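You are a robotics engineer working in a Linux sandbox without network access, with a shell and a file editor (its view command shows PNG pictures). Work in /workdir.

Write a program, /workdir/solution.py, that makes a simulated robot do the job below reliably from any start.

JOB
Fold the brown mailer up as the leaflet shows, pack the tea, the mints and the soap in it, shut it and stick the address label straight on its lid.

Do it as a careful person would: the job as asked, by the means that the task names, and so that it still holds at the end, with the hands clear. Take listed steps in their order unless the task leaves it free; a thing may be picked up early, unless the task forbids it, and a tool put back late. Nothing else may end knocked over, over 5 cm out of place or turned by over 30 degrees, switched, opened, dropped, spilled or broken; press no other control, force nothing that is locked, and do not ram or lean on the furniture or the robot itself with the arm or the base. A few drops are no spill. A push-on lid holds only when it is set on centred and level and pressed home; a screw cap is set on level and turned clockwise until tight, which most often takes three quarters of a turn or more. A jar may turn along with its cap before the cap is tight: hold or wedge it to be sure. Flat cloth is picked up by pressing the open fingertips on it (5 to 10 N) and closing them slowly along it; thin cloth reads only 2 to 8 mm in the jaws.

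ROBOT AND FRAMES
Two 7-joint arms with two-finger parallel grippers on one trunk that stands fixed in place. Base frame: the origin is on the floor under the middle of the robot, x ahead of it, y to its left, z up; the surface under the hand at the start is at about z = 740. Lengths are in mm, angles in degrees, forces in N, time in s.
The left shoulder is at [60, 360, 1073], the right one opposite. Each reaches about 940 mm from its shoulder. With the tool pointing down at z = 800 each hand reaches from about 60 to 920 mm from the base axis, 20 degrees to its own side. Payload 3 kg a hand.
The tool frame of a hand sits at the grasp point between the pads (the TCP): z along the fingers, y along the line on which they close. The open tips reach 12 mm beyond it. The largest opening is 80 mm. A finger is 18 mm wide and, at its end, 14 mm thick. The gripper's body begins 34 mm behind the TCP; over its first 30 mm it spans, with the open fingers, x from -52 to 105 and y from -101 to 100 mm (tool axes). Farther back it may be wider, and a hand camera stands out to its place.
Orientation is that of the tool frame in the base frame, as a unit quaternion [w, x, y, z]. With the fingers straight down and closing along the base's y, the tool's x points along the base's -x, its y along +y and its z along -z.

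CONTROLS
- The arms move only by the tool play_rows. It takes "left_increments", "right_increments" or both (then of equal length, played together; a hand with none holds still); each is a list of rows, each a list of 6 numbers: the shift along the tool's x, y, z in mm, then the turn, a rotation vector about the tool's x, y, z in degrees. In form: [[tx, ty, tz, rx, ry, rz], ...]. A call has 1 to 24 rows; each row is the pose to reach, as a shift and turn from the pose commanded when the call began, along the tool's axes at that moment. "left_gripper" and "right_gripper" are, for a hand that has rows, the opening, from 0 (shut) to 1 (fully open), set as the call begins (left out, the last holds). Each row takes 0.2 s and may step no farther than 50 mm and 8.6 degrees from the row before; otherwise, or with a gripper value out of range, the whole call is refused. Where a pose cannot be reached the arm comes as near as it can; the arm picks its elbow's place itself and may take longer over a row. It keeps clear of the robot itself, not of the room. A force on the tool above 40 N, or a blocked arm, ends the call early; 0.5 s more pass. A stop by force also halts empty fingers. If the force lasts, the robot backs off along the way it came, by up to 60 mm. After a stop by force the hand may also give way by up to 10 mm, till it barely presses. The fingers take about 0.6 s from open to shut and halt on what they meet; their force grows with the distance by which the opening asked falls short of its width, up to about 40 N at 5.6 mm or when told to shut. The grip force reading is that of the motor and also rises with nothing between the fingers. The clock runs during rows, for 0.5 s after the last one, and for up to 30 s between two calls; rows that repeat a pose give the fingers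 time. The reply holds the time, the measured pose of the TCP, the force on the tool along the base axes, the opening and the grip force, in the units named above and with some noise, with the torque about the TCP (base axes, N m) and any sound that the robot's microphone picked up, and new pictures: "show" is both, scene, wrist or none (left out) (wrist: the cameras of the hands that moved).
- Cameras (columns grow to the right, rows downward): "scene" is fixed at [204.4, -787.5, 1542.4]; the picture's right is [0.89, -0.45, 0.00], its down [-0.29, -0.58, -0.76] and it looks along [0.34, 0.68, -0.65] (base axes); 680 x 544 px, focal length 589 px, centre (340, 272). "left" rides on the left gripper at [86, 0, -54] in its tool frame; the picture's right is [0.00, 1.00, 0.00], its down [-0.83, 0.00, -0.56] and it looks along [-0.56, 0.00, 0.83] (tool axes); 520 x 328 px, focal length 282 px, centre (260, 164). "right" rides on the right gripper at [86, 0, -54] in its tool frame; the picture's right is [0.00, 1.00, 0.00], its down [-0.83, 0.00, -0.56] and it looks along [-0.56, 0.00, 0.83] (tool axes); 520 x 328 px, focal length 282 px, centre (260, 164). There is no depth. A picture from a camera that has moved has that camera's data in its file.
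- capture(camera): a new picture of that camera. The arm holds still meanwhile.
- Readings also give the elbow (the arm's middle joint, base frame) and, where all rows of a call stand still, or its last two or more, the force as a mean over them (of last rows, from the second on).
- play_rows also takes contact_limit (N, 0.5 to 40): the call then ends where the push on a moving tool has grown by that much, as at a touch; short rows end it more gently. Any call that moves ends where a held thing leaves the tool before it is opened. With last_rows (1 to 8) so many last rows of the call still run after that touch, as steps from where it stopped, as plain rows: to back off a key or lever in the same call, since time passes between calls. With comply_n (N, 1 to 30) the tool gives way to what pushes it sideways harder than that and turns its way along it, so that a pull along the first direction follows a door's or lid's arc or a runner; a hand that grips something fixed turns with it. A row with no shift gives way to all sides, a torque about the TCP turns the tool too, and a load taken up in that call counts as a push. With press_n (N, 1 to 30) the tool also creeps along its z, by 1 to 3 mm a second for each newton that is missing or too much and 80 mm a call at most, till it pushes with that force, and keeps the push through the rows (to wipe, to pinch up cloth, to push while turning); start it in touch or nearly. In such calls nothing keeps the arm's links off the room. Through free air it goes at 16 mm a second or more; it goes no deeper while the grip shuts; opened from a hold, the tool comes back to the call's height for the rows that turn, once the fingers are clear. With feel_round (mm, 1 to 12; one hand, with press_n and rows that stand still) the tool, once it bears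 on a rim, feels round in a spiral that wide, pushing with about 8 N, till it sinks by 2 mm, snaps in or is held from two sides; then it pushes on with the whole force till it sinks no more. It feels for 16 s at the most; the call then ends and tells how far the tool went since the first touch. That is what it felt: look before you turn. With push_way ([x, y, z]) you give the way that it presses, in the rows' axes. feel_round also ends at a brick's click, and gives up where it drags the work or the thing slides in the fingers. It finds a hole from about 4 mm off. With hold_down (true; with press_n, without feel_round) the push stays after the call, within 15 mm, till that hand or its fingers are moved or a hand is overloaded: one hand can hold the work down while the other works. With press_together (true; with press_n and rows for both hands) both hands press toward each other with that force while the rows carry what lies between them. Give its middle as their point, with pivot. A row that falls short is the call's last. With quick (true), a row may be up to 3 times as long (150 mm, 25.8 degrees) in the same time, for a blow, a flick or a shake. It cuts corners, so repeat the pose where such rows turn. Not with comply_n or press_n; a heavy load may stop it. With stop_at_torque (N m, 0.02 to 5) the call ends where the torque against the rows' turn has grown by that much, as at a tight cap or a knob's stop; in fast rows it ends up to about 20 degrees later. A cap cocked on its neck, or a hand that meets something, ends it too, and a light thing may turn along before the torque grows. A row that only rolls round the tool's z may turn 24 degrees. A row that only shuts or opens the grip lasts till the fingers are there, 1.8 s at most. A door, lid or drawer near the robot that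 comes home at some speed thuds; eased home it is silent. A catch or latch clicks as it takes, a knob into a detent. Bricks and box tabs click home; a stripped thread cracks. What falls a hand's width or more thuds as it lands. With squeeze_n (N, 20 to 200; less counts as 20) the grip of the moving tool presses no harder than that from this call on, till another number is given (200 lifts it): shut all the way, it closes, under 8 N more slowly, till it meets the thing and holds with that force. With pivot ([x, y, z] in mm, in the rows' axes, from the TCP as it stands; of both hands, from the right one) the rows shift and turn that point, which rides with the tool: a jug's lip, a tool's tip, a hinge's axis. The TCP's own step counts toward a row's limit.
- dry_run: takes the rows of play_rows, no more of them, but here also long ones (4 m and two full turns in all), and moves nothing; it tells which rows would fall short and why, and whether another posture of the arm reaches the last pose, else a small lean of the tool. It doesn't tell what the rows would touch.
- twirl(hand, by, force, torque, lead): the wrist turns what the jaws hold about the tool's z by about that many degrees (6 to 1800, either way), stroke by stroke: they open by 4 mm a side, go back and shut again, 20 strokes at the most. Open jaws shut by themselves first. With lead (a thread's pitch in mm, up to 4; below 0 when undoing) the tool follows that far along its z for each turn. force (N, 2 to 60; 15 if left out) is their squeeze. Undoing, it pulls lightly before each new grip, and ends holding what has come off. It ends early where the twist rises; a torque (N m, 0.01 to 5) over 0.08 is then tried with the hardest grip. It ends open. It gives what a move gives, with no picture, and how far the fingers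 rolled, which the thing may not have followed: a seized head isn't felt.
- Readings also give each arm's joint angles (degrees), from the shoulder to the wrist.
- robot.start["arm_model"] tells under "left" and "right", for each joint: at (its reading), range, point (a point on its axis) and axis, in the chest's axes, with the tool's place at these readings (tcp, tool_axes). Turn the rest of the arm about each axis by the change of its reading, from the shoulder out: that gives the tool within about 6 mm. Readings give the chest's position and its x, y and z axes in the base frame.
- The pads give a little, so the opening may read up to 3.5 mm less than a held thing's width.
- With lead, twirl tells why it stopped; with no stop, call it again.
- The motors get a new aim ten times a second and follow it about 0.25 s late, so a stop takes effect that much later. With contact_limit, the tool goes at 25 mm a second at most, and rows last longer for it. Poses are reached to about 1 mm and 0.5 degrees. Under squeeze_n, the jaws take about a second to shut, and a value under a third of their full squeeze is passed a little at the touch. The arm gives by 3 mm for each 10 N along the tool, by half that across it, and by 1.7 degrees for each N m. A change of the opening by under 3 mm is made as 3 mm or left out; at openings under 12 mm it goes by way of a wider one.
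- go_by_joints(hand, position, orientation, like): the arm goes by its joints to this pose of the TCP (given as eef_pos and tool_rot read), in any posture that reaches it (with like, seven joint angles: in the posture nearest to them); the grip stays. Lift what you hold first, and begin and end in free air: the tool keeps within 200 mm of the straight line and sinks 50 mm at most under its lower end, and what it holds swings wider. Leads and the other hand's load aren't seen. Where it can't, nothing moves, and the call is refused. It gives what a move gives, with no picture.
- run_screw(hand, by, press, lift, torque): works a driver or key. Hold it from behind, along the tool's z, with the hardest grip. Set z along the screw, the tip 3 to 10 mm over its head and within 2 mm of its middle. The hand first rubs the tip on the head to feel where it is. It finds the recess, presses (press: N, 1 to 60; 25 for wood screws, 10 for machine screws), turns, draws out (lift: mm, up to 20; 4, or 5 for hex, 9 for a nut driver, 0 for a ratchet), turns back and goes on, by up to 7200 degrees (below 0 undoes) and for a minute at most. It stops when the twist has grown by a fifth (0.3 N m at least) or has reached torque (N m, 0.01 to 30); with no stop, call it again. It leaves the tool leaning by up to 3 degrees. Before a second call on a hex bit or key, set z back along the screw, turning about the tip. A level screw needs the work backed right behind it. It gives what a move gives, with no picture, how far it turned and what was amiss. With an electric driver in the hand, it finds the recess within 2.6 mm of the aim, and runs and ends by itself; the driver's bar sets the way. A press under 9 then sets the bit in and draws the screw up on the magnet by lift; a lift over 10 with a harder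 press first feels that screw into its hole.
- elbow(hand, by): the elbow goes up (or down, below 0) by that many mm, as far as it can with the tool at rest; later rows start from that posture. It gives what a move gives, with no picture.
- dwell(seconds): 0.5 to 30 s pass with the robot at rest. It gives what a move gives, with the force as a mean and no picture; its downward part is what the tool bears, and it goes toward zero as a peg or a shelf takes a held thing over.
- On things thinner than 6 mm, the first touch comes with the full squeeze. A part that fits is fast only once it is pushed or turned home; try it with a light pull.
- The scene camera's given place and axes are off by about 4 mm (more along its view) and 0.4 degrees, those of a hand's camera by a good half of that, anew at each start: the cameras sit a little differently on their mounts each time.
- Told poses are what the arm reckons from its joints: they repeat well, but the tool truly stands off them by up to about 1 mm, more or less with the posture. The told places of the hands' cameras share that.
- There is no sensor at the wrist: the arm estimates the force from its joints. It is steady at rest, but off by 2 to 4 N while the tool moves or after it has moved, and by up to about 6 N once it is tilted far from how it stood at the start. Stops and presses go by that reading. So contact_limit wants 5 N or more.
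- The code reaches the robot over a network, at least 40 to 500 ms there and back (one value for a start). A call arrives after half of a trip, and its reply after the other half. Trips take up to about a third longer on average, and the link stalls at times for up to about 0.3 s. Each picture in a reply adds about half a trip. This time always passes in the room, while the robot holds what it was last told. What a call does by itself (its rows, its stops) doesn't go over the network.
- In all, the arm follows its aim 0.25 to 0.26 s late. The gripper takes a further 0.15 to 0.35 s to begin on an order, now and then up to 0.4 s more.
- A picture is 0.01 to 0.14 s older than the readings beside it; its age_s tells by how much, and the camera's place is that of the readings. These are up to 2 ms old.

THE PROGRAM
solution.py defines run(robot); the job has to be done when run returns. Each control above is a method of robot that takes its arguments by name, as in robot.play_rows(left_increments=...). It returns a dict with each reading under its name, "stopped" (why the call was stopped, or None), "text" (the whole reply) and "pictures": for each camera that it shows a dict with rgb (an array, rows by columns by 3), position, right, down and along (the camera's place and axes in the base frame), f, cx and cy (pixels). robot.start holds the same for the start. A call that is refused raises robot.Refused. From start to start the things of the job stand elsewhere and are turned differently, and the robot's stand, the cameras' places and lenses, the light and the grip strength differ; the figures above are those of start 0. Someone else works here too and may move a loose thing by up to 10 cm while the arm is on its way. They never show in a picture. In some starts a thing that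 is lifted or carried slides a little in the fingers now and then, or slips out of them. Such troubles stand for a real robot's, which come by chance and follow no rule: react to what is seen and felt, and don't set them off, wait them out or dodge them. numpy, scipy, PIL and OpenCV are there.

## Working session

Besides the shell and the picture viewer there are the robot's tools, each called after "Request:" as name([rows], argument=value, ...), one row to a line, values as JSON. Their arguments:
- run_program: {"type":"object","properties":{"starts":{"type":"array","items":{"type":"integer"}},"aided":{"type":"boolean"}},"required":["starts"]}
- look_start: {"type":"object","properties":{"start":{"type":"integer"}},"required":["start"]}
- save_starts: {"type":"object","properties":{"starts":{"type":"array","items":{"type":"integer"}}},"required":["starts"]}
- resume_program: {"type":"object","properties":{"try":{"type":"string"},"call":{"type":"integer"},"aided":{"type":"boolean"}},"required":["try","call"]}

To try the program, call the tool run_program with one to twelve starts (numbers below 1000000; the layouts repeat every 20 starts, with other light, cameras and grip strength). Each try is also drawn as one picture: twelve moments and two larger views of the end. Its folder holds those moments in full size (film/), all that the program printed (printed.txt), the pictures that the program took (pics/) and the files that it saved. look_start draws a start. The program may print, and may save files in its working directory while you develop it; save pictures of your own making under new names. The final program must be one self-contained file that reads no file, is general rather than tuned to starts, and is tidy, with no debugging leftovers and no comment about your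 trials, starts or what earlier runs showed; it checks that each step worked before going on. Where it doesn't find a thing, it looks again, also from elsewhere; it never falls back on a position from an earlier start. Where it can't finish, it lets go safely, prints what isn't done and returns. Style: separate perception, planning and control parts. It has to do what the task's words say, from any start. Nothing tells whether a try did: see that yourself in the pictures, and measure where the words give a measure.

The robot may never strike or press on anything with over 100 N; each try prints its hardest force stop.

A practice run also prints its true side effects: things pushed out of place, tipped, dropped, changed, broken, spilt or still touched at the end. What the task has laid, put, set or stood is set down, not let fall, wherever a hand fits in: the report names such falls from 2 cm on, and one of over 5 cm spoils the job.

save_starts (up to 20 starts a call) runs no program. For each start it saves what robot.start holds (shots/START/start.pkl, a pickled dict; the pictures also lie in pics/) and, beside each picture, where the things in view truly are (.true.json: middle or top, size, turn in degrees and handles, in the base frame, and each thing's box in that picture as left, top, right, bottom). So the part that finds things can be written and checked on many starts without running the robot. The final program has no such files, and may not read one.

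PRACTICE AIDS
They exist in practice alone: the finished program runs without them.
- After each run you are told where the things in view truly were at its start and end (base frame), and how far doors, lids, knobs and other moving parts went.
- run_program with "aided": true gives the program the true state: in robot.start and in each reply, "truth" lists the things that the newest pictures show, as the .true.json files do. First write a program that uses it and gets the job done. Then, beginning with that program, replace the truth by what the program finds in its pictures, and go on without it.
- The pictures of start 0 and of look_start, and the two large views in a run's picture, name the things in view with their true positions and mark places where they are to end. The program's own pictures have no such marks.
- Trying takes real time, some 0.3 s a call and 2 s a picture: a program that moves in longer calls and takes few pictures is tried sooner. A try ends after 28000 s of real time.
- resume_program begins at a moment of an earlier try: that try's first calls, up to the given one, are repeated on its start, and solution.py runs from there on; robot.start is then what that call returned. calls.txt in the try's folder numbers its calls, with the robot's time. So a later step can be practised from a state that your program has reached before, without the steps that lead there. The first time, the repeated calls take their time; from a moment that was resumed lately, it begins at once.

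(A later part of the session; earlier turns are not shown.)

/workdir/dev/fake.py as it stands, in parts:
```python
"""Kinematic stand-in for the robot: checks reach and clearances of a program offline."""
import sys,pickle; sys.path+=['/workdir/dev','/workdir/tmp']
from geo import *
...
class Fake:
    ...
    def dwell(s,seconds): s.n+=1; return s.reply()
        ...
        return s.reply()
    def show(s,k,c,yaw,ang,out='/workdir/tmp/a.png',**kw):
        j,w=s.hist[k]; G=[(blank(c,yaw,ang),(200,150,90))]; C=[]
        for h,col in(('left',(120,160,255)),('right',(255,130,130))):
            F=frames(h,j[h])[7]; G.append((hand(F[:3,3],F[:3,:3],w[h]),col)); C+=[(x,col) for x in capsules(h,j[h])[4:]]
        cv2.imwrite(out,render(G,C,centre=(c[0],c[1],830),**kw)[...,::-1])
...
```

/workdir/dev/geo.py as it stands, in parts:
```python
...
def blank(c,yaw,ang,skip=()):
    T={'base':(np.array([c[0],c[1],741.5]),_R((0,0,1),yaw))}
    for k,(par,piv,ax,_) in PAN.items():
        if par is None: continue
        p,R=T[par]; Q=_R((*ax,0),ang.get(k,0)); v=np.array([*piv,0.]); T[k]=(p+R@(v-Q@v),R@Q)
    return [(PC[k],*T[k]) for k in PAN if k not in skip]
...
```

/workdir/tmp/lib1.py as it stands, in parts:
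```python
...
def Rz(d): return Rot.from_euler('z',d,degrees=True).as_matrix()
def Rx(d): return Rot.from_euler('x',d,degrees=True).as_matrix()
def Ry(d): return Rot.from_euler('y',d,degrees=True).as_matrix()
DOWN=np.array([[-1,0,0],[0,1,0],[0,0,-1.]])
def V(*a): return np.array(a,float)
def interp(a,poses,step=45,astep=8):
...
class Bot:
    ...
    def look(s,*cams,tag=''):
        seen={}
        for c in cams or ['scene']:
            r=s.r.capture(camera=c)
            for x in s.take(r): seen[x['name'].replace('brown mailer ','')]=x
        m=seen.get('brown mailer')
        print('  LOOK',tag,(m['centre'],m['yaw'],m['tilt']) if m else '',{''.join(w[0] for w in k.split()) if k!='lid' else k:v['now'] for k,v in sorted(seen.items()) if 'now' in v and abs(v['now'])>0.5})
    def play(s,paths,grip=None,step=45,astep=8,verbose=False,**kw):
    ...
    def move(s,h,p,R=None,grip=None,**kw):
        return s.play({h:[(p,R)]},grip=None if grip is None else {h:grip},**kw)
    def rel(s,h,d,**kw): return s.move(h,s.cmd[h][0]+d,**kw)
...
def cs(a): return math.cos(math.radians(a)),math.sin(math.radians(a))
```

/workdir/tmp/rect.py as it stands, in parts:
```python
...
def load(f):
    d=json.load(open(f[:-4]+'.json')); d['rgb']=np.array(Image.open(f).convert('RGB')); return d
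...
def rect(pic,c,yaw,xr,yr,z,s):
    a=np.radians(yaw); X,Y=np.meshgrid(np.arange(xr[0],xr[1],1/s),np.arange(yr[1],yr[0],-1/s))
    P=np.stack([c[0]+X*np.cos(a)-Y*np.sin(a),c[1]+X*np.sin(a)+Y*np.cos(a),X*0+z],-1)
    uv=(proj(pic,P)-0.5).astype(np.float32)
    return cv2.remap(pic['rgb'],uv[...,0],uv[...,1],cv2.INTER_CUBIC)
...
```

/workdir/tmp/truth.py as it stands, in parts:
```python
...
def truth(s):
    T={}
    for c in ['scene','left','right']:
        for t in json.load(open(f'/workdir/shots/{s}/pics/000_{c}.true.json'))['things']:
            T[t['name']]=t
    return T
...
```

```bash
cd /workdir; tail -n +66 solution.py; ls runs; ls runs/014* | head; ls start0/pics; ls shots/0 shots/0/pics; cat tmp/truth.py tmp/rect.py tmp/mont.py
```

```text
    def rel(s,h,d,**kw): return s.move(h,s.cmd[h][0]+d,**kw)
    def grip(s,h,w,n=3,**kw): return s.play({h:[s.cmd[h]]*n},grip={h:w},**kw)
def about(pose,c,Rm):
    p,R=pose; return (c+Rm@(p-c),Rm@R)
def cs(a): return math.cos(math.radians(a)),math.sin(math.radians(a))
def low(R,pts): return max((R@np.array(p,float))[2]*-1 for p in pts)
def run(robot):
    b=Bot(robot)
    # start 13: mailer (463,-119) yaw -90 ; front crease x=401.5, edge 336.3
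    RL=Ry(25)@DOWN; y=-119-88
    b.play({'left':[([440,-119+45,900],RL)],'right':[([320,y-80,900],DOWN)]},grip={'left':80,'right':0})
    b.move('left',[420,-119+45,775]); b.move('left',[420,-119+45,760])
    b.move('left',[420,-119+45,750],step=1,verbose=True)
    hx=401.5
    for kind,lean,pre in [('s',0,2.5),('s',10,2.5),('s',20,2.5),('s',20,4),('s',10,4),('s',20,1.5),('s',-4,3),('o',0,3),('o',8,3)]:
        if kind=='s': R=Ry(lean)@DOWN; corner=V(-8.6,0,11.9)
        else: R=Ry(lean)@Rz(90)@DOWN; corner=V(0,-14.2,12.2)
        def at(a,pre):
            c,s=cs(a); return V(hx-(65.2-pre)*c-3*math.tan(math.radians(max(lean,0))),y,740+(65.2-pre)*s)-R@corner
        b.move('right',at(0,-8)+V(0,0,25),R); b.move('right',at(0,-6)+V(0,0,4),R)
        b.move('right',at(0,-3)-V(0,0,0.7),step=1,verbose=True)
        b.move('right',at(0,pre)-V(0,0,0.7),step=1.5,verbose=True)
        b.play({'right':[(at(x,pre),R) for x in np.linspace(0,14,8)]},step=20,verbose=True)
        b.look(tag=f'{kind} {lean} {pre}')
        m=b.T['brown mailer']['centre']
        b.play({'right':[(at(14,-8),R),(at(14,8),R),(at(0,8)+V(0,0,7),R)]},step=20)
        b.move('right',at(0,8)+V(0,0,2),step=1)
        b.rel('right',V(0,0,20))
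002_start11
003_start2
004_start13
005_start13
006_start13
007_start13
008_start13
009_start13
010_start11
011_start11
012_start11
013_start13
014_start13
calls.txt
film
film.png
pics
printed.txt
solution.py
000_left.json
000_left.png
000_right.json
000_right.png
000_scene.json
000_scene.png
shots/0:
pics
start.pkl

shots/0/pics:
000_left.json
000_left.png
000_left.true.json
000_right.json
000_right.png
000_right.true.json
000_scene.json
000_scene.png
000_scene.true.json
import json,pickle,numpy as np
def truth(s):
    T={}
    for c in ['scene','left','right']:
        for t in json.load(open(f'/workdir/shots/{s}/pics/000_{c}.true.json'))['things']:
            T[t['name']]=t
    return T
if __name__=='__main__':
  names=set()
  for s in range(20):
    T=truth(s); names|=set(T)
    st=pickle.load(open(f'/workdir/shots/{s}/start.pkl','rb'))
    m=T['brown mailer']
    fw=T.get('brown mailer front wall')
    ang=None
    if fw: d=np.array(fw['centre'])-m['centre']; ang=round(np.degrees(np.arctan2(d[1],d[0])))
    print(s,'M',m['centre'],m['size'],m['yaw'],'frontdir',ang,'chest',st['chest position'],np.round(st['pictures']['scene']['position']))
    print('     ',*[(n[:5],T[n]['centre'],T[n]['size'],T[n]['yaw']) for n in ['tea','mints','soap','address label'] if n in T])
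  print(names)
import numpy as np, json, cv2
from PIL import Image
def load(f):
    d=json.load(open(f[:-4]+'.json')); d['rgb']=np.array(Image.open(f).convert('RGB')); return d
def proj(pic,P):
    d=np.asarray(P,float)-pic['position']; z=d@np.array(pic['along'])
    return np.stack([pic['cx']+pic['f']*(d@np.array(pic['right']))/z,pic['cy']+pic['f']*(d@np.array(pic['down']))/z],-1)
def rect(pic,c,yaw,xr,yr,z,s):
    a=np.radians(yaw); X,Y=np.meshgrid(np.arange(xr[0],xr[1],1/s),np.arange(yr[1],yr[0],-1/s))
    P=np.stack([c[0]+X*np.cos(a)-Y*np.sin(a),c[1]+X*np.sin(a)+Y*np.cos(a),X*0+z],-1)
    uv=(proj(pic,P)-0.5).astype(np.float32)
    return cv2.remap(pic['rgb'],uv[...,0],uv[...,1],cv2.INTER_CUBIC)
def grid(im,xr,yr,s,st=10,gain=1.6):
    im=np.clip(im*gain,0,255).astype(np.uint8).copy()
    for x in range(int(np.ceil(xr[0]/st))*st,xr[1],st):
        for y in range(int(np.ceil(yr[0]/st))*st,yr[1],st):
            cv2.circle(im,(int((x-xr[0])*s),int((yr[1]-y)*s)),1,(255,0,0) if (x%50==0 or y%50==0) else (0,0,255),-1)
        if x%20==0: cv2.putText(im,str(x),(int((x-xr[0])*s)-10,10),0,0.35,(255,255,0),1)
    for y in range(int(np.ceil(yr[0]/20))*20,yr[1],20): cv2.putText(im,str(y),(0,int((yr[1]-y)*s)+4),0,0.35,(255,255,0),1)
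    return im
import sys
from PIL import Image, ImageDraw
def mont(files,out,cols=2,scale=1.0,label=True):
    ims=[Image.open(f).convert('RGB') for f in files]
    ims=[i.resize((int(i.width*scale),int(i.height*scale)),Image.LANCZOS) for i in ims]
    w=max(i.width for i in ims);h=max(i.height for i in ims)
    W=Image.new('RGB',(w*cols,h*((len(ims)+cols-1)//cols)))
    for k,i in enumerate(ims):
        if label: ImageDraw.Draw(i).text((3,3),files[k].split('/')[-1],fill=(255,255,0))
        W.paste(i,((k%cols)*w,(k//cols)*h))
    W.save(out)
if __name__=='__main__':
    mont(sys.argv[4:],sys.argv[1],int(sys.argv[2]),float(sys.argv[3]))
```

View /workdir/start0/pics/000_scene.png

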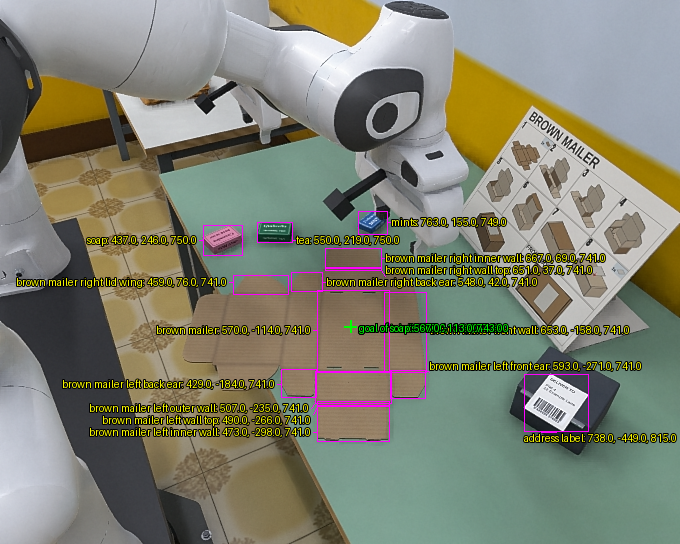

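```bash
cd /workdir; cat > tmp/lay.py <<'E'
import sys; sys.path+=['/workdir/dev','/workdir/tmp']
from geo import *; from truth import truth
from rect import load,rect
ims=[]
for s in range(20):
    T=truth(s); S=0.3
    pic=load(f'shots/{s}/pics/000_scene.png')
    im=rect(pic,(0,0),-90,(-650,650),(50,1050),740,S).copy()
    uv=lambda p:(int((650-p[1])*S),int((1050-p[0])*S))
    m=T['brown mailer']
    for c,p,R in blank(m['centre'],m['yaw'],{}):
        P=(c.v@R.T+p)[::2]; cv2.polylines(im,[np.array([uv(q) for q in P])],True,(255,255,0),1)
    for n,t in T.items():
        if n.startswith('brown') or 'goal' in n: continue
        a=np.radians(t['yaw']); R=np.array([[np.cos(a),-np.sin(a)],[np.sin(a),np.cos(a)]])
        P=np.array([[1,1],[1,-1],[-1,-1],[-1,1]])*np.array(t['size'][:2])/2@R.T+t['centre'][:2]
        cv2.polylines(im,[np.array([uv(q) for q in P])],True,(255,0,0),1)
    for x in range(200,1000,200):
        for y in range(-600,601,200): cv2.circle(im,uv((x,y)),1,(0,0,255),-1)
    cv2.putText(im,str(s),(3,16),0,0.6,(255,0,255),2); ims.append(im)
cv2.imwrite('tmp/a.png',np.vstack([np.hstack(ims[i:i+4]) for i in range(0,20,4)])[...,::-1])
print(list(T))
E
python tmp/lay.py
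```

```text
['brown mailer', 'tea', 'brown mailer inside', 'mints', 'soap', 'address label', 'brown mailer right lid wing', 'brown mailer right back ear', 'label feeder', 'brown mailer lid', 'brown mailer tuck flap', 'brown mailer back wall', 'brown mailer right inner wall', 'brown mailer left inner wall', 'brown mailer left wall top', 'brown mailer left lid wing']
```

View /workdir/tmp/a.png

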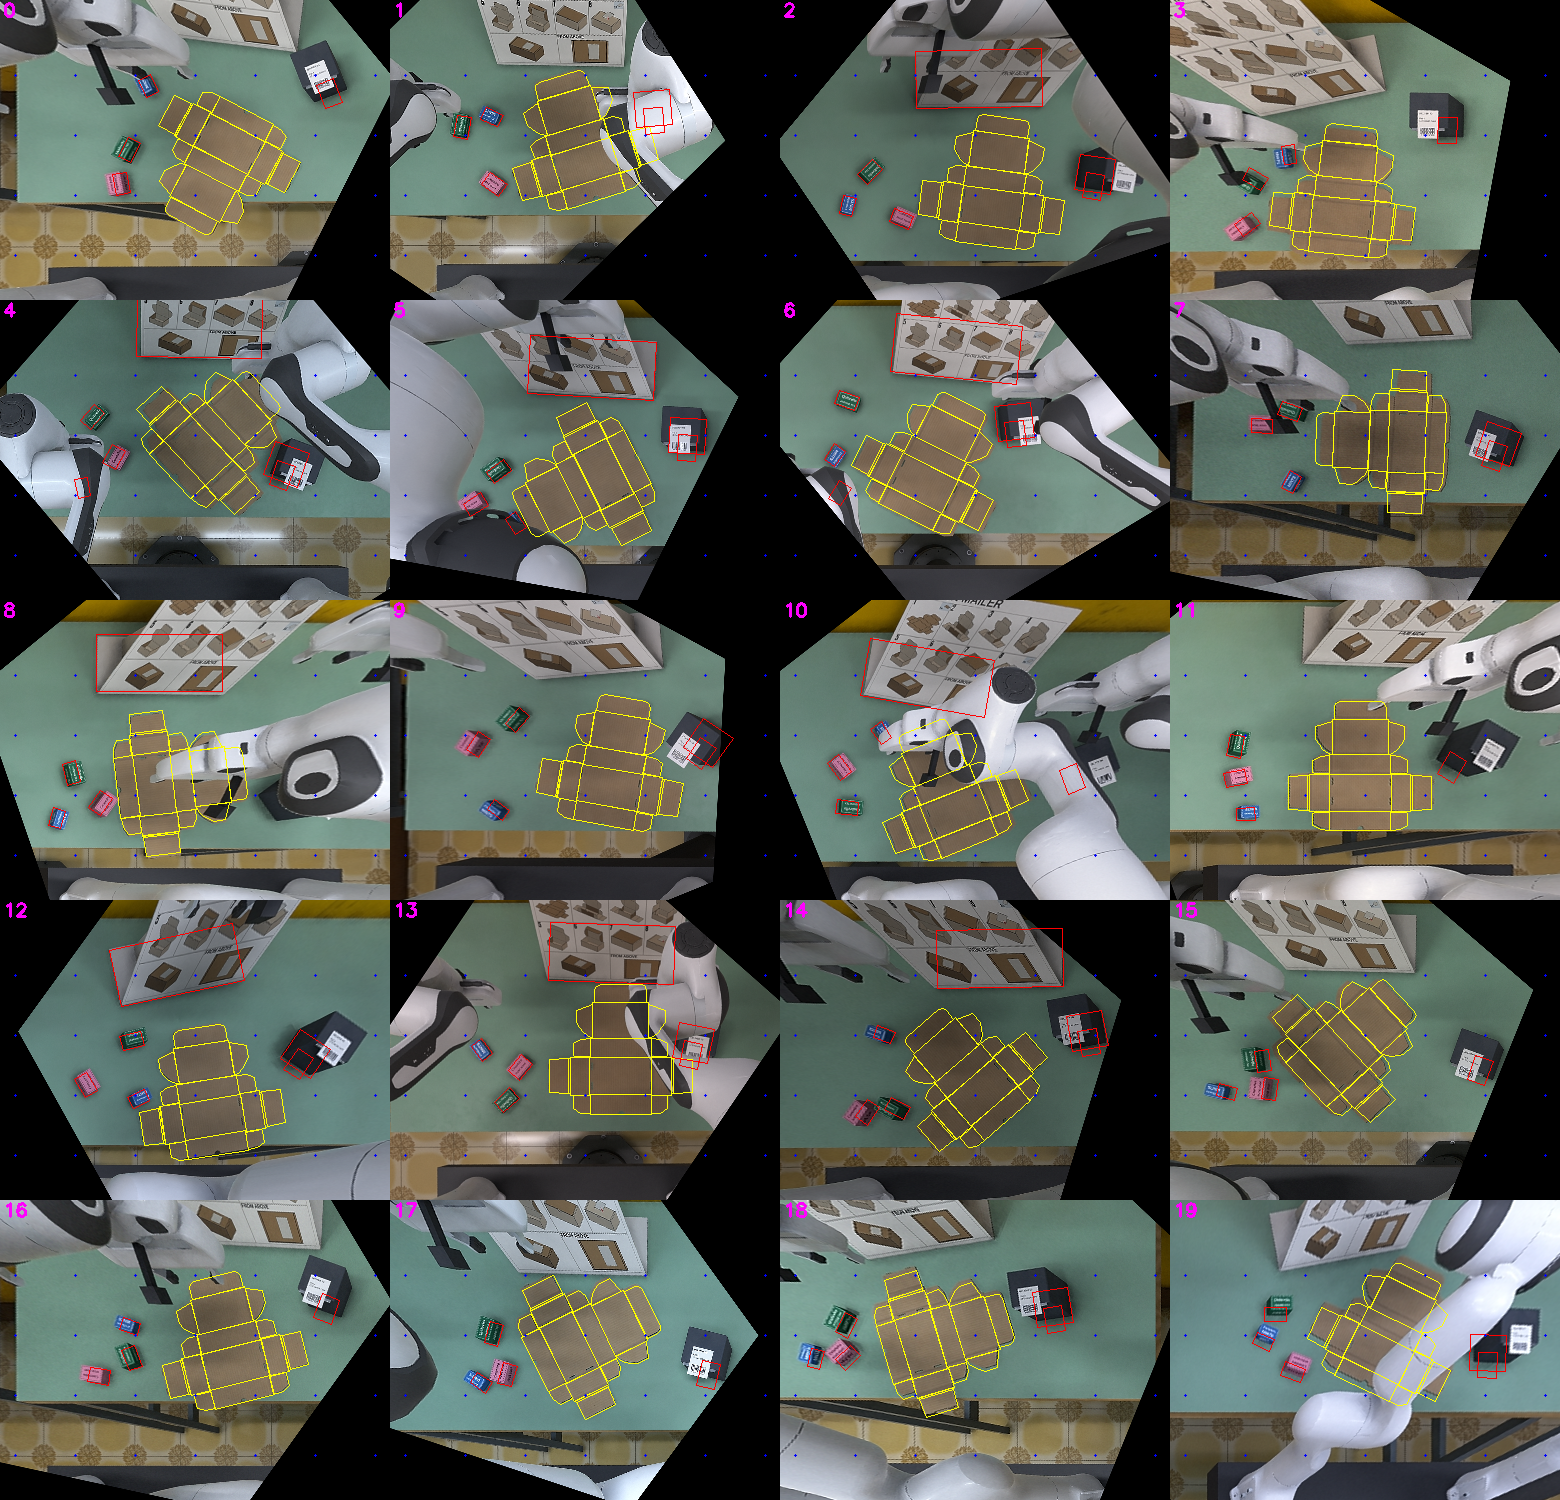

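```bash
cd /workdir
cat >> tmp/lib1.py <<'E'
class Fr:
    def __init__(s,b):
        m=b.T['brown mailer']; s.c=V(m['centre'][0],m['centre'][1],740); s.R=Rz(m['yaw'])
    def p(s,x,y,z): return s.c+s.R@V(x,y,z)
    def o(s,az,lean=0,roll=0):
        """camera side toward blank azimuth az; lean>0: tip toward the camera side; roll>0: tip toward tool +y"""
        return s.R@Rz(az+180)@Ry(lean)@Rx(roll)@DOWN
def zs(b): return {''.join(w[0] for w in k.split()):v['centre'][2] for k,v in b.T.items() if 'now' in v and v['centre'][2]>742}
E
cat tmp/lib1.py > solution.py; cat >> solution.py <<'E'
def run(robot):
    b=Bot(robot); b.look(); f=Fr(b); print(b.T['brown mailer'])
    RH=f.o(-90); RL=f.o(-90)
    b.play({'right':[(f.p(120,0,120),RH)],'left':[(f.p(-220,0,120),RL)]},grip={'right':60,'left':80})
    b.move('right',f.p(120,0,30)); b.move('right',f.p(120,0,18))
    b.move('right',f.p(120,0,9),step=1,verbose=True)
    for kind,lean,pre in [('p',2.5,1.5),('p',2.5,3),('p',2,2),('s',0,2),('s',8,2),('s',15,2),('s',8,4),('p',2.5,2),('p',2.5,1),('p',4,2)]:
        if kind=='p':
            w=80; R=f.o(-90,0,-lean)
            sg=1 if (R[:,1]@f.R[:,0])<0 else -1
            if (R[:,2]@f.R[:,0])<0: R=f.o(-90,0,lean)
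            corner=V(0,sg*40,12.2); dz=14.2*math.sin(math.radians(lean))
        else:
            w=0; R=f.o(180,lean); corner=V(-8.6,0,12.2); dz=0
        def at(h,pre): return f.p(-238.3+pre+h*h/400-(3*math.tan(math.radians(lean)) if kind=='s' else 0),0,h+dz)-R@corner
        b.move('left',at(0,-8)+V(0,0,25),R,grip=w); b.move('left',at(0,-6)+V(0,0,4),R)
        b.move('left',at(0,-3)-V(0,0,0.7),step=1,verbose=True)
        b.move('left',at(0,pre)-V(0,0,0.7),step=1.5,verbose=True)
        b.play({'left':[(at(x,pre),R) for x in np.linspace(0,20,6)]},step=20,verbose=True)
        b.look('left','scene',tag=f'{kind} {lean} {pre}'); print('     Z',zs(b))
        b.play({'left':[(at(20,-8),R),(at(25,-8),R),(at(25,18),R),(at(8,18),R)]},step=20)
        b.move('left',at(2,18),step=1)
        b.rel('left',V(0,0,20))
E
python dev/fake.py 9 2>&1 | head
```

```text
calls 105
```

Request:
run_program(starts=[9], aided=true)

```text
start 9: the program ran to its end; ended at 128 s after 105 calls; force stops 0; side effects: wo box is still touched; wo box right side is still touched; picture: runs/015_start9/film.png
truly, at the start (base frame, mm): brown mailer middle [424.0, -83.0, 741.0], turned -100.0 degrees; tea middle [649.0, 225.0, 750.0], turned 138.0 degrees; brown mailer inside top [428.0, -83.0, 743.0], turned -100.0 degrees; mints middle [349.0, 289.0, 749.0], turned -126.0 degrees; soap middle [568.0, 356.0, 750.0], turned -34.0 degrees; address label middle [539.0, -387.0, 815.0], turned -125.0 degrees; brown mailer left inner wall middle [460.0, 121.0, 741.0], turned to 0.0 degrees (shut 90.0, open 0.0); brown mailer left wall top middle [453.0, 87.0, 741.0], turned to 0.0 degrees (shut 90.0, open 0.0); brown mailer left outer wall middle [447.0, 51.0, 741.0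], turned to 0.0 degrees (shut 90.0, open 0.0); brown mailer left back ear middle [537.0, 27.0, 741.0], turned to 0.0 degrees (shut 90.0, open 0.0); brown mailer right lid wing middle [588.0, -229.0, 741.0], turned to 0.0 degrees (shut 90.0, open 0.0); brown mailer left front ear middle [354.0, 59.0, 741.0], turned to -0.0 degrees (shut 90.0, open 0.0); brown mailer lid middle [607.0, -115.0, 741.0], turned to -0.0 degrees (shut 90.0, open 0.0); brown mailer tuck flap middle [695.0, -130.0, 741.0], turned to -0.0 degrees (shut 90.0, open 0.0); label feeder middle [573.0, -411.0, 777.0], turned -125.0 degrees; brown mailer right back ear middle [493.0, -224.0, 741.0], turned to 0.0 degrees (shut 90.0, open 0.0)
truly, at the end (base frame, mm): brown mailer middle [424.0, -83.0, 741.0], turned -100.0 degrees; tea middle [649.0, 225.0, 750.0], turned 138.0 degrees; soap middle [568.0, 356.0, 750.0], turned -34.0 degrees; address label middle [539.0, -387.0, 815.0], turned -125.0 degrees; brown mailer right outer wall middle [401.0, -217.0, 741.0], turned to -0.0 degrees (shut 90.0, open 0.0); brown mailer left wall top middle [453.0, 87.0, 742.0], turned to -0.0 degrees (shut 90.0, open 0.0); brown mailer left inner wall middle [459.0, 121.0, 742.0], turned to 0.0 degrees (shut 90.0, open 0.0); brown mailer right wall top middle [395.0, -252.0, 741.0], turned to 0.1 degrees (shut 90.0, open 0.0); brown mailer left outer wall middle [447.0, 51.0, 742.0], turned to 0.0 degrees (shut 90.0, open 0.0); brown mailer right inner wall middle [389.0, -287.0, 742.0], turned to -0.0 degrees (shut 90.0, open 0.0); brown mailer right front ear middle [311.0, -192.0, 741.0], turned to 0.0 degrees (shut 90.0, open 0.0); brown mailer right back ear middle [494.0, -224.0, 741.0], turned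 to 0.0 degrees (shut 90.0, open 0.0); brown mailer left back ear middle [537.0, 27.0, 742.0], turned to 0.0 degrees (shut 90.0, open 0.0); brown mailer left front ear middle [354.0, 59.0, 742.0], turned to 0.0 degrees (shut 90.0, open 0.0); brown mailer front wall middle [332.0, -67.0, 741.0], turned to 0.0 degrees (shut 90.0, open 0.0); brown mailer back wall middle [517.0, -99.0, 741.0], turned to 0.0 degrees (shut 90.0, open 0.0)
truly, parts that move: brown mailer left inner wall turns from 90 (shut) to 0 (open) degrees: 0 at the start, 0 to 5.2 on the way, 0 at the end; brown mailer left wall top turns from 90 (shut) to 0 (open) degrees: 0 at the start, 0 to 5.5 on the way, -0 at the end; brown mailer left outer wall turns from 90 (shut) to 0 (open) degrees: 0 at the start, 0 to 5.4 on the way, 0 at the end; brown mailer left back ear turns from 90 (shut) to 0 (open) degrees: 0 at the start, 0 to 0 on the way, 0 at the end; brown mailer right lid wing turns from 90 (shut) to 0 (open) degrees: 0 at the start, 0 to 0 on the way, 0 at the end; brown mailer left front ear turns from 90 (shut) to 0 (open) degrees: -0 at the start, -0 to -0 on the way, 0 at the end; brown mailer lid turns from 90 (shut) to 0 (open) degrees: -0 at the start, -0 to -0 on the way, -0 at the end; brown mailer tuck flap turns from 90 (shut) to 0 (open) degrees: -0 at the start, -0 to -0 on the way, -0 at the end
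 0.1 -0.  -0.1] F=[0.5, 3.5, 4.1] w=0.0 g=24.5
   t=63.1 left p=[465.9 155.7 772.7] err=[-0.2 -0.2 -0.6] rerr=[-0.  -0.1 -0.1] F=[-0.4, -0.6, 0.4] w=0.0 g=24.2
  LOOK s 8 2 ([424.0, -83.0, 741.0], -100.0, 0) {'liw': 0.9, 'lwt': 0.8}
     Z {'liw': 743.0}
   t=71.2 left p=[466.5 160.5 754.2] err=[-0.4  0.   0.9] rerr=[-0.1 -0.1 -0.1] F=[0.2, -1.4, 4.1] w=0.0 g=24.2
   t=72.7 left p=[466.3 157.7 753.9] err=[0.2 2.1 0.6] rerr=[ 0.1 -0.1  0.1] F=[1.0, 4.9, 5.4] w=0.0 g=24.1
   t=74.5 left p=[465.9 156.  773.2] err=[ 0.   1.4 -0.8] rerr=[ 0.1 -0.1  0. ] F=[2.1, 2.0, -1.2] w=0.0 g=23.7
  LOOK s 15 2 ([424.0, -83.0, 741.0], -100.0, 0) {'liw': 3.5, 'low': 4.7, 'lwt': 3.8}
     Z {'liw': 754.0, 'lwt': 747.0, 'low': 744.0}
   t=82.9 left p=[467.8 161.9 753.1] err=[0.6 0.1 0.5] rerr=[-0.2  0.1 -0.1] F=[2.3, -1.4, 2.2] w=0.0 g=24.0
   t=84.5 left p=[467.1 158.9 753. ] err=[1.2 4.  0.4] rerr=[0.1 0.1 0.1] F=[1.1, 8.2, 4.4] w=0.0 g=24.7
   t=86.3 left p=[465.3 154.1 772.7] err=[-0.5  0.2 -0.6] rerr=[-0.2  0.1 -0.1] F=[-0.7, -1.5, 0.5] w=0.0 g=24.4
  LOOK s 8 4 ([424.0, -83.0, 741.0], -100.0, 0) {}
     Z {}
   t=96.7 left p=[459.5 116.4 754.6] err=[0.4 0.6 0.7] rerr=[0.1 0.  0.1] F=[0.6, -2.2, 1.3] w=80.0 g=0.0
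   t=98.1 left p=[458.7 112.6 754.1] err=[0.5 1.7 0.2] rerr=[ 0.3 -0.   0.1] F=[3.7, 3.2, 3.1] w=80.0 g=0.1
   t=99.9 left p=[458.5 111.  773.8] err=[ 0.5  1.1 -0.8] rerr=[ 0.2 -0.   0. ] F=[2.4, 2.3, -0.7] w=80.0 g=0.0
  LOOK p 2.5 2 ([424.0, -83.0, 741.0], -100.0, 0) {'liw': 4.3, 'low': 4.2, 'lwt': 4.6}
     Z {'liw': 755.0, 'lwt': 747.0, 'low': 744.0}
   t=108.3 left p=[459.1 115.9 754.5] err=[0.  0.1 0.6] rerr=[0.1 0.  0.2] F=[0.5, -1.4, 1.0] w=80.0 g=0.0
   t=109.5 left p=[458.9 112.9 754.1] err=[0.5 1.  0.2] rerr=[ 0.4 -0.   0.1] F=[0.3, 2.4, 3.3] w=80.0 g=0.1
   t=111.3 left p=[458.4 111.3 774.6] err=[0.2 0.4 0. ] rerr=[0.1 0.  0.1] F=[1.8, 1.6, -0.6] w=80.0 g=0.0
  LOOK p 2.5 1 ([424.0, -83.0, 741.0], -100.0, 0) {'liw': 3.2, 'low': 5.2, 'lwt': 3.6}
     Z {'liw': 755.0, 'lwt': 748.0, 'low': 744.0}
   t=119.6 left p=[459.2 116.7 755.6] err=[0.1 0.5 0.3] rerr=[ 0.2 -0.1  0.1] F=[0.3, -0.8, 0.3] w=80.0 g=0.1
   t=121.0 left p=[459.1 113.1 755.5] err=[0.8 1.8 0.2] rerr=[ 0.4 -0.3  0.1] F=[1.2, 3.5, 3.0] w=80.0 g=0.0
   t=122.8 left p=[458.5 111.6 775.4] err=[ 0.4  1.3 -0.6] rerr=[ 0.2 -0.1  0.1] F=[1.6, 1.2, 0.3] w=80.0 g=0.0
  LOOK p 4 2 ([424.0, -83.0, 741.0], -100.0, 0) {'liw': 4.0, 'low': 4.3, 'lwt': 4.3}
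     Z {'liw': 754.0, 'lwt': 747.0, 'low': 744.0}
```

```bash
cd /workdir; grep -B1 -A0 LOOK runs/015*/printed.txt | grep -v '^--' | cut -c1-170; ls runs/015*/pics | head -8
```

```text
  LOOK  ([424.0, -83.0, 741.0], -100.0, 0) {}
   t=13.2 left p=[458.2 111.1 774.5] err=[ 0.1  0.7 -0.1] rerr=[ 0.3 -0.   0.2] F=[1.2, 0.9, 0.2] w=80.0 g=0.1
  LOOK p 2.5 1.5 ([424.0, -83.0, 741.0], -100.0, 0) {'liw': 3.2, 'low': 5.4, 'lwt': 3.6}
   t=24.7 left p=[457.9 110.9 774.2] err=[ 0.1  2.  -0.4] rerr=[ 0.2 -0.   0. ] F=[2.7, 3.1, -0.5] w=80.0 g=0.5
  LOOK p 2.5 3 ([424.0, -83.0, 741.0], -100.0, 0) {'liw': 5.2, 'low': 3.3, 'lwt': 5.5}
   t=36.4 left p=[458.5 111.2 773.3] err=[ 0.5  1.4 -0.8] rerr=[ 0.  -0.1 -0.1] F=[2.7, 3.4, 0.2] w=80.0 g=0.0
  LOOK p 2 2 ([424.0, -83.0, 741.0], -100.0, 0) {'liw': 3.6, 'low': 4.6, 'lwt': 4.0}
   t=50.0 left p=[466.6 157.4 771.7] err=[ 0.2  0.2 -0.5] rerr=[ 0.   0.  -0.1] F=[0.8, -1.2, -0.2] w=0.0 g=23.8
  LOOK s 0 2 ([424.0, -83.0, 741.0], -100.0, 0) {'liw': 0.9, 'lwt': 1.1}
   t=63.1 left p=[465.9 155.7 772.7] err=[-0.2 -0.2 -0.6] rerr=[-0.  -0.1 -0.1] F=[-0.4, -0.6, 0.4] w=0.0 g=24.2
  LOOK s 8 2 ([424.0, -83.0, 741.0], -100.0, 0) {'liw': 0.9, 'lwt': 0.8}
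   t=74.5 left p=[465.9 156.  773.2] err=[ 0.   1.4 -0.8] rerr=[ 0.1 -0.1  0. ] F=[2.1, 2.0, -1.2] w=0.0 g=23.7
  LOOK s 15 2 ([424.0, -83.0, 741.0], -100.0, 0) {'liw': 3.5, 'low': 4.7, 'lwt': 3.8}
   t=86.3 left p=[465.3 154.1 772.7] err=[-0.5  0.2 -0.6] rerr=[-0.2  0.1 -0.1] F=[-0.7, -1.5, 0.5] w=0.0 g=24.4
  LOOK s 8 4 ([424.0, -83.0, 741.0], -100.0, 0) {}
   t=99.9 left p=[458.5 111.  773.8] err=[ 0.5  1.1 -0.8] rerr=[ 0.2 -0.   0. ] F=[2.4, 2.3, -0.7] w=80.0 g=0.0
  LOOK p 2.5 2 ([424.0, -83.0, 741.0], -100.0, 0) {'liw': 4.3, 'low': 4.2, 'lwt': 4.6}
   t=111.3 left p=[458.4 111.3 774.6] err=[0.2 0.4 0. ] rerr=[0.1 0.  0.1] F=[1.8, 1.6, -0.6] w=80.0 g=0.0
  LOOK p 2.5 1 ([424.0, -83.0, 741.0], -100.0, 0) {'liw': 3.2, 'low': 5.2, 'lwt': 3.6}
   t=122.8 left p=[458.5 111.6 775.4] err=[ 0.4  1.3 -0.6] rerr=[ 0.2 -0.1  0.1] F=[1.6, 1.2, 0.3] w=80.0 g=0.0
  LOOK p 4 2 ([424.0, -83.0, 741.0], -100.0, 0) {'liw': 4.0, 'low': 4.3, 'lwt': 4.3}
000_left.json
000_left.png
000_right.json
000_right.png
000_scene.json
000_scene.png
001_scene.json
001_scene.png
```

```bash
cd /workdir
cat >> tmp/lib1.py <<'E'
def padpose(f,tip,az,push,w=80,roll=2.5,lean=0):
    """pose with the tip corner of the trailing pad at blank point tip; push = blank direction in which that pad faces"""
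    R=f.o(az,lean); d=f.R@V(*push,0); sg=-1 if R[:,1]@d>0 else 1
    R=R@Rx(roll*sg)
    return f.p(*tip)-R@V(0,sg*w/2,12.2),R
E
cat tmp/lib1.py > solution.py; cat >> solution.py <<'E'
def run(robot):
    b=Bot(robot); b.look(); f=Fr(b)
    RH=f.o(180)
    def fw(a,r,x=30): c,s=cs(a); return padpose(f,(x,-61.5-r*c-1.5*s,r*s+1.5-1.5*c+0.6),0,(0,1))
    p,R=fw(0,72)
    b.play({'left':[(f.p(-195,0,120),RH)],'right':[(p+V(0,0,120),R)]},grip={'right':80,'left':80})
    b.move('left',f.p(-195,0,30)); b.move('left',f.p(-195,0,18))
    b.move('left',f.p(-195,0,9),step=1,verbose=True)
    b.move('right',p+V(0,0,20)); b.move('right',p+V(0,0,4))
    b.move('right',fw(0,68)[0]-V(0,0,0.7),step=1,verbose=True)
    b.move('right',fw(0,63)[0]-V(0,0,0.7),step=1.5,verbose=True)
    r=lambda a:np.interp(a,[0,50,90],[63,63,55])
    b.play({'right':[fw(a,r(a)) for a in np.arange(3,31,3)]},verbose=True); b.look(tag='30')
    b.play({'right':[fw(a,r(a)) for a in np.arange(35,61,5)]},verbose=True); b.look(tag='60')
    b.play({'right':[fw(a,r(a)) for a in np.arange(65,91,5)]},verbose=True); b.look(tag='90')
    for top in (90,100,108,114):
        b.play({'right':[fw(a,55) for a in np.linspace(70 if top>90 else 90,top,6)]},verbose=True); b.look(tag=f'held {top}')
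        b.play({'right':[fw(a,55) for a in np.linspace(top,top-38,6)]}); b.look(tag='free')
    robot.dwell(seconds=10); b.look(tag='after 10 s')
    b.rel('right',V(0,0,80))
    def bw(a,r,x=30): c,s=cs(a); return padpose(f,(x,61.5+r*c+1.5*s,r*s+1.5-1.5*c+0.6),0,(0,-1))
    p,R=bw(0,250)
    b.move('right',p+V(0,0,130),R)
    b.move('right',p+V(0,0,20)); b.move('right',p+V(0,0,4))
    b.move('right',bw(0,246)[0]-V(0,0,0.7),step=1,verbose=True)
    b.move('right',bw(0,240.5)[0]-V(0,0,0.7),step=1.5,verbose=True)
    r=lambda a:np.interp(a,[0,60,90],[240.5,240,232])
    b.play({'right':[bw(a,r(a)) for a in np.arange(1,11,1.5)]},verbose=True); b.look(tag='10')
    b.play({'right':[bw(a,r(a)) for a in np.arange(12,31,3)]},verbose=True); b.look(tag='30')
    b.play({'right':[bw(a,r(a)) for a in np.arange(35,61,5)]},verbose=True); b.look(tag='60')
    b.play({'right':[bw(a,r(a)) for a in np.arange(65,91,5)]},verbose=True); b.look(tag='90')
E
python dev/fake.py 9 "f.show(-1,(424,-83),-100,{'fw':90,'bw':90},views=((180,15),(270,10)),scale=1.0)" 2>&1 | head
python - <<'E'
import sys; sys.path.insert(0,'/workdir')
from solution import *
class b: T={'brown mailer':{'centre':[400,0,741],'yaw':-90}}
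f=Fr(b); p,R=padpose(f,(0,-126,0),0,(0,1)); print(p,R.round(2),[ (p+R@V(0,s*40,12.2)).round(1) for s in(1,-1)])
E
```

```text
calls 47
[ 3.13429772e+02 -2.40512064e-14  7.53933164e+02] [[ 0.   -1.    0.04]
 [-1.   -0.    0.  ]
 [ 0.   -0.04 -1.  ]] [array([274.,  -0., 740.]), array([353.9,  -0. , 743.5])]
```

Request:
run_program(starts=[9], aided=true)

```text
start 9: the program ran to its end; ended at 64 s after 47 calls; force stops 0; side effects: wo box left inner is still touched; picture: runs/016_start9/film.png
truly, at the start (base frame, mm): brown mailer middle [424.0, -83.0, 741.0], turned -100.0 degrees; tea middle [649.0, 225.0, 750.0], turned 138.0 degrees; brown mailer inside top [428.0, -83.0, 743.0], turned -100.0 degrees; mints middle [349.0, 289.0, 749.0], turned -126.0 degrees; soap middle [568.0, 356.0, 750.0], turned -34.0 degrees; address label middle [539.0, -387.0, 815.0], turned -125.0 degrees; brown mailer left inner wall middle [460.0, 121.0, 741.0], turned to 0.0 degrees (shut 90.0, open 0.0); brown mailer left wall top middle [453.0, 87.0, 741.0], turned to 0.0 degrees (shut 90.0, open 0.0); brown mailer left outer wall middle [447.0, 51.0, 741.0], turned to 0.0 degrees (shut 90.0, open 0.0); brown mailer left back ear middle [537.0, 27.0, 741.0], turned to 0.0 degrees (shut 90.0, open 0.0); brown mailer right lid wing middle [588.0, -229.0, 741.0], turned to 0.0 degrees (shut 90.0, open 0.0); brown mailer left front ear middle [354.0, 59.0, 741.0], turned to -0.0 degrees (shut 90.0, open 0.0); brown mailer lid middle [607.0, -115.0, 741.0], turned to -0.0 degrees (shut 90.0, open 0.0); brown mailer tuck flap middle [695.0, -130.0, 741.0], turned to -0.0 degrees (shut 90.0, open 0.0); label feeder middle [573.0, -411.0, 777.0],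 turned -125.0 degrees; brown mailer right back ear middle [493.0, -224.0, 741.0], turned to 0.0 degrees (shut 90.0, open 0.0)
truly, at the end (base frame, mm): brown mailer middle [422.0, -83.0, 742.0], turned -101.0 degrees; tea middle [649.0, 225.0, 750.0], turned 138.0 degrees; brown mailer inside top [426.0, -83.0, 743.0], turned -101.0 degrees; mints middle [349.0, 289.0, 749.0], turned -126.0 degrees; soap middle [568.0, 356.0, 750.0], turned -34.0 degrees; address label middle [539.0, -387.0, 815.0], turned -125.0 degrees; brown mailer left inner wall middle [460.0, 121.0, 741.0], turned to 0.2 degrees (shut 90.0, open 0.0); brown mailer left wall top middle [453.0, 86.0, 741.0], turned to -0.2 degrees (shut 90.0, open 0.0); brown mailer left outer wall middle [447.0, 51.0, 742.0], turned to -0.0 degrees (shut 90.0, open 0.0); brown mailer left back ear middle [536.0, 26.0, 742.0], turned to 0.0 degrees (shut 90.0, open 0.0); brown mailer left front ear middle [354.0, 60.0, 742.0], turned to 0.4 degrees (shut 90.0, open 0.0); brown mailer left lid wing middle [627.0, -3.0, 742.0], turned to 1.4 degrees (shut 90.0, open 0.0); brown mailer back wall middle [514.0, -100.0, 742.0], turned to 0.1 degrees (shut 90.0, open 0.0); brown mailer front wall middle [330.0, -65.0, 742.0], turned to 0.8 degrees (shut 90.0, open 0.0); brown mailer lid middle [605.0, -117.0, 742.0], turned to -0.2 degrees (shut 90.0, open 0.0); brown mailer right outer wall middle [397.0, -216.0, 742.0], turned to 0.3 degrees (shut 90.0, open 0.0)
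truly, parts that move: brown mailer left inner wall turns from 90 (shut) to 0 (open) degrees: 0 at the start, 0 to 0.2 on the way, 0.2 at the end; brown mailer left wall top turns from 90 (shut) to 0 (open) degrees: 0 at the start, -0.2 to 0 on the way, -0.2 at the end; brown mailer left outer wall turns from 90 (shut) to 0 (open) degrees: 0 at the start, 0 to 0.2 on the way, -0 at the end; brown mailer left back ear turns from 90 (shut) to 0 (open) degrees: 0 at the start, 0 to 0 on the way, 0 at the end; brown mailer right lid wing turns from 90 (shut) to 0 (open) degrees: 0 at the start, 0 to 0.1 on the way, 0.1 at the end; brown mailer left front ear turns from 90 (shut) to 0 (open) degrees: -0 at the start, -0 to 0.4 on the way, 0.4 at the end; brown mailer lid turns from 90 (shut) to 0 (open) degrees: -0 at the start, -0.2 to 5.5 on the way, -0.2 at the end; brown mailer tuck flap turns from 90 (shut) to 0 (open) degrees: -0 at the start, -0 to 1.2 on the way, 0.7 at the end
ght p=[341.5 -98.9 786.8] err=[-1.1  0.2  0.6] rerr=[0.1 0.1 0. ] F=[-0.5, -0.5, -1.3] w=80.0 g=0.1
  LOOK 30 ([425.0, -83.0, 742.0], -100.0, 0) {'fw': 0.9}
   t=17.8 right p=[ 365.4 -103.4  808.7] err=[-0.3 -0.2  0.6] rerr=[ 0.1  0.1 -0.1] F=[-1.5, -0.2, -0.4] w=80.0 g=0.0
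  LOOK 60 ([425.0, -83.0, 742.0], -100.0, 0) {'fw': 0.9}
   t=19.8 right p=[ 394.7 -109.   810.5] err=[-0.9 -0.5 -0.5] rerr=[0.1 0.1 0. ] F=[-0.7, 0.8, -1.0] w=80.0 g=0.0
  LOOK 90 ([424.0, -83.0, 742.0], -100.0, 0) {'fw': 0.9}
   t=21.8 right p=[ 394.7 -108.9  810.7] err=[-0.9 -0.4 -0.3] rerr=[0.1 0.1 0. ] F=[-0.8, 0.7, -1.0] w=80.0 g=0.2
  LOOK held 90 ([424.0, -83.0, 742.0], -100.0, 0) {'fw': 0.9}
  LOOK free ([424.0, -83.0, 742.0], -100.0, 0) {'fw': 0.9}
   t=25.7 right p=[ 404.2 -110.6  811.1] err=[-0.8 -0.5  0.6] rerr=[ 0.1  0.1 -0.1] F=[-1.6, 0.3, -1.7] w=80.0 g=0.0
  LOOK held 100 ([424.0, -83.0, 742.0], -100.0, 0) {'fw': 0.9}
  LOOK free ([424.0, -83.0, 742.0], -100.0, 0) {'fw': 0.9}
   t=29.7 right p=[ 411.4 -111.9  808.3] err=[-1.  -0.5 -0.5] rerr=[0.1 0.1 0. ] F=[-0.1, -0.8, 0.5] w=80.0 g=0.1
  LOOK held 108 ([424.0, -83.0, 742.0], -100.0, 0) {'fw': 0.9}
  LOOK free ([424.0, -83.0, 742.0], -100.0, 0) {'fw': 0.9}
   t=33.6 right p=[ 417.4 -112.1  806.9] err=[-0.3  0.3  0. ] rerr=[0.1 0.1 0. ] F=[0.2, -0.1, -0.9] w=80.0 g=0.1
  LOOK held 114 ([424.0, -83.0, 742.0], -100.0, 0) {'fw': 0.9}
  LOOK free ([424.0, -83.0, 742.0], -100.0, 0) {'fw': 0.9}
  LOOK after 10 s ([424.0, -83.0, 742.0], -100.0, 0) {'fw': 0.9}
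   t=53.8 right p=[ 682.4 -159.3  754.3] err=[-0.4 -0.2  0.5] rerr=[-0.  -0.3  0. ] F=[2.9, 0.8, -0.8] w=80.0 g=0.1
   t=55.2 right p=[ 678.7 -160.6  754.2] err=[ 1.3 -2.5  0.4] rerr=[-0.2 -0.3 -0.2] F=[5.7, -1.9, -1.7] w=80.0 g=0.1
   t=57.2 right p=[ 674.1 -159.   796.1] err=[ 0.2 -1.5 -0.2] rerr=[-0.1 -0.1 -0.3] F=[2.0, -1.6, -0.8] w=80.0 g=0.0
  LOOK 10 ([422.0, -83.0, 742.0], -101.0, 0) {'bw': 5.5, 'lid': 5.5, 'tf': 1.2}
   t=59.4 right p=[ 645.3 -152.5  873.9] err=[-0.9  0.1 -1. ] rerr=[-0.1 -0.1  0. ] F=[-1.1, 0.1, 0.2] w=80.0 g=0.0
  LOOK 30 ([422.0, -83.0, 742.0], -101.0, 0) {'llw': 1.4, 'tf': 0.7}
   t=61.3 right p=[ 559.1 -137.8  962.9] err=[-0.9 -0.4 -0.2] rerr=[-0.1 -0.2  0. ] F=[0.6, -0.5, 0.1] w=80.0 g=0.1
  LOOK 60 ([422.0, -83.0, 742.0], -101.0, 0) {'fw': 0.8, 'llw': 1.4}
   t=63.3 right p=[ 440.7 -116.7  988. ] err=[-1.3 -0.1 -0. ] rerr=[ 0.1 -0.2  0. ] F=[-1.3, 0.2, -1.4] w=80.0 g=0.0
  LOOK 90 ([422.0, -83.0, 742.0], -101.0, 0) {'fw': 0.8, 'llw': 1.4}
```

```bash
cd /workdir; head -7 runs/016*/printed.txt | cut -c1-170; cat runs/016*/calls.txt | sed -n 6,12p | cut -c1-200
```

```text
  LOOK  ([424.0, -83.0, 741.0], -100.0, 0) {}
   t=7.8 left p=[458.9 108.7 755. ] err=[ 1.  -0.3  6. ] rerr=[-0.1 -0.1  0.2] F=[-1.4, 2.3, 15.3] w=80.0 g=0.2
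   t=11.8 right p=[329.1 -96.9 754.4] err=[-1.   0.   0.6] rerr=[0.1 0.1 0. ] F=[-1.1, -1.1, -2.2] w=80.0 g=0.0
   t=13.2 right p=[333.9 -98.2 754.3] err=[-1.1 -0.4  0.5] rerr=[0.1 0.2 0. ] F=[-3.7, -0.5, -0.8] w=80.0 g=0.0
   t=15.8 right p=[341.5 -98.9 786.8] err=[-1.1  0.2  0.6] rerr=[0.1 0.1 0. ] F=[-0.5, -0.5, -1.3] w=80.0 g=0.1
  LOOK 30 ([425.0, -83.0, 742.0], -100.0, 0) {'fw': 0.9}
   t=17.8 right p=[ 365.4 -103.4  808.7] err=[-0.3 -0.2  0.6] rerr=[ 0.1  0.1 -0.1] F=[-1.5, -0.2, -0.4] w=80.0 g=0.0
6 9.0 s play_rows
7 9.8 s play_rows
8 11.8 s play_rows
9 13.2 s play_rows
10 15.8 s play_rows
11 15.9 s capture
12 17.8 s play_rows
```

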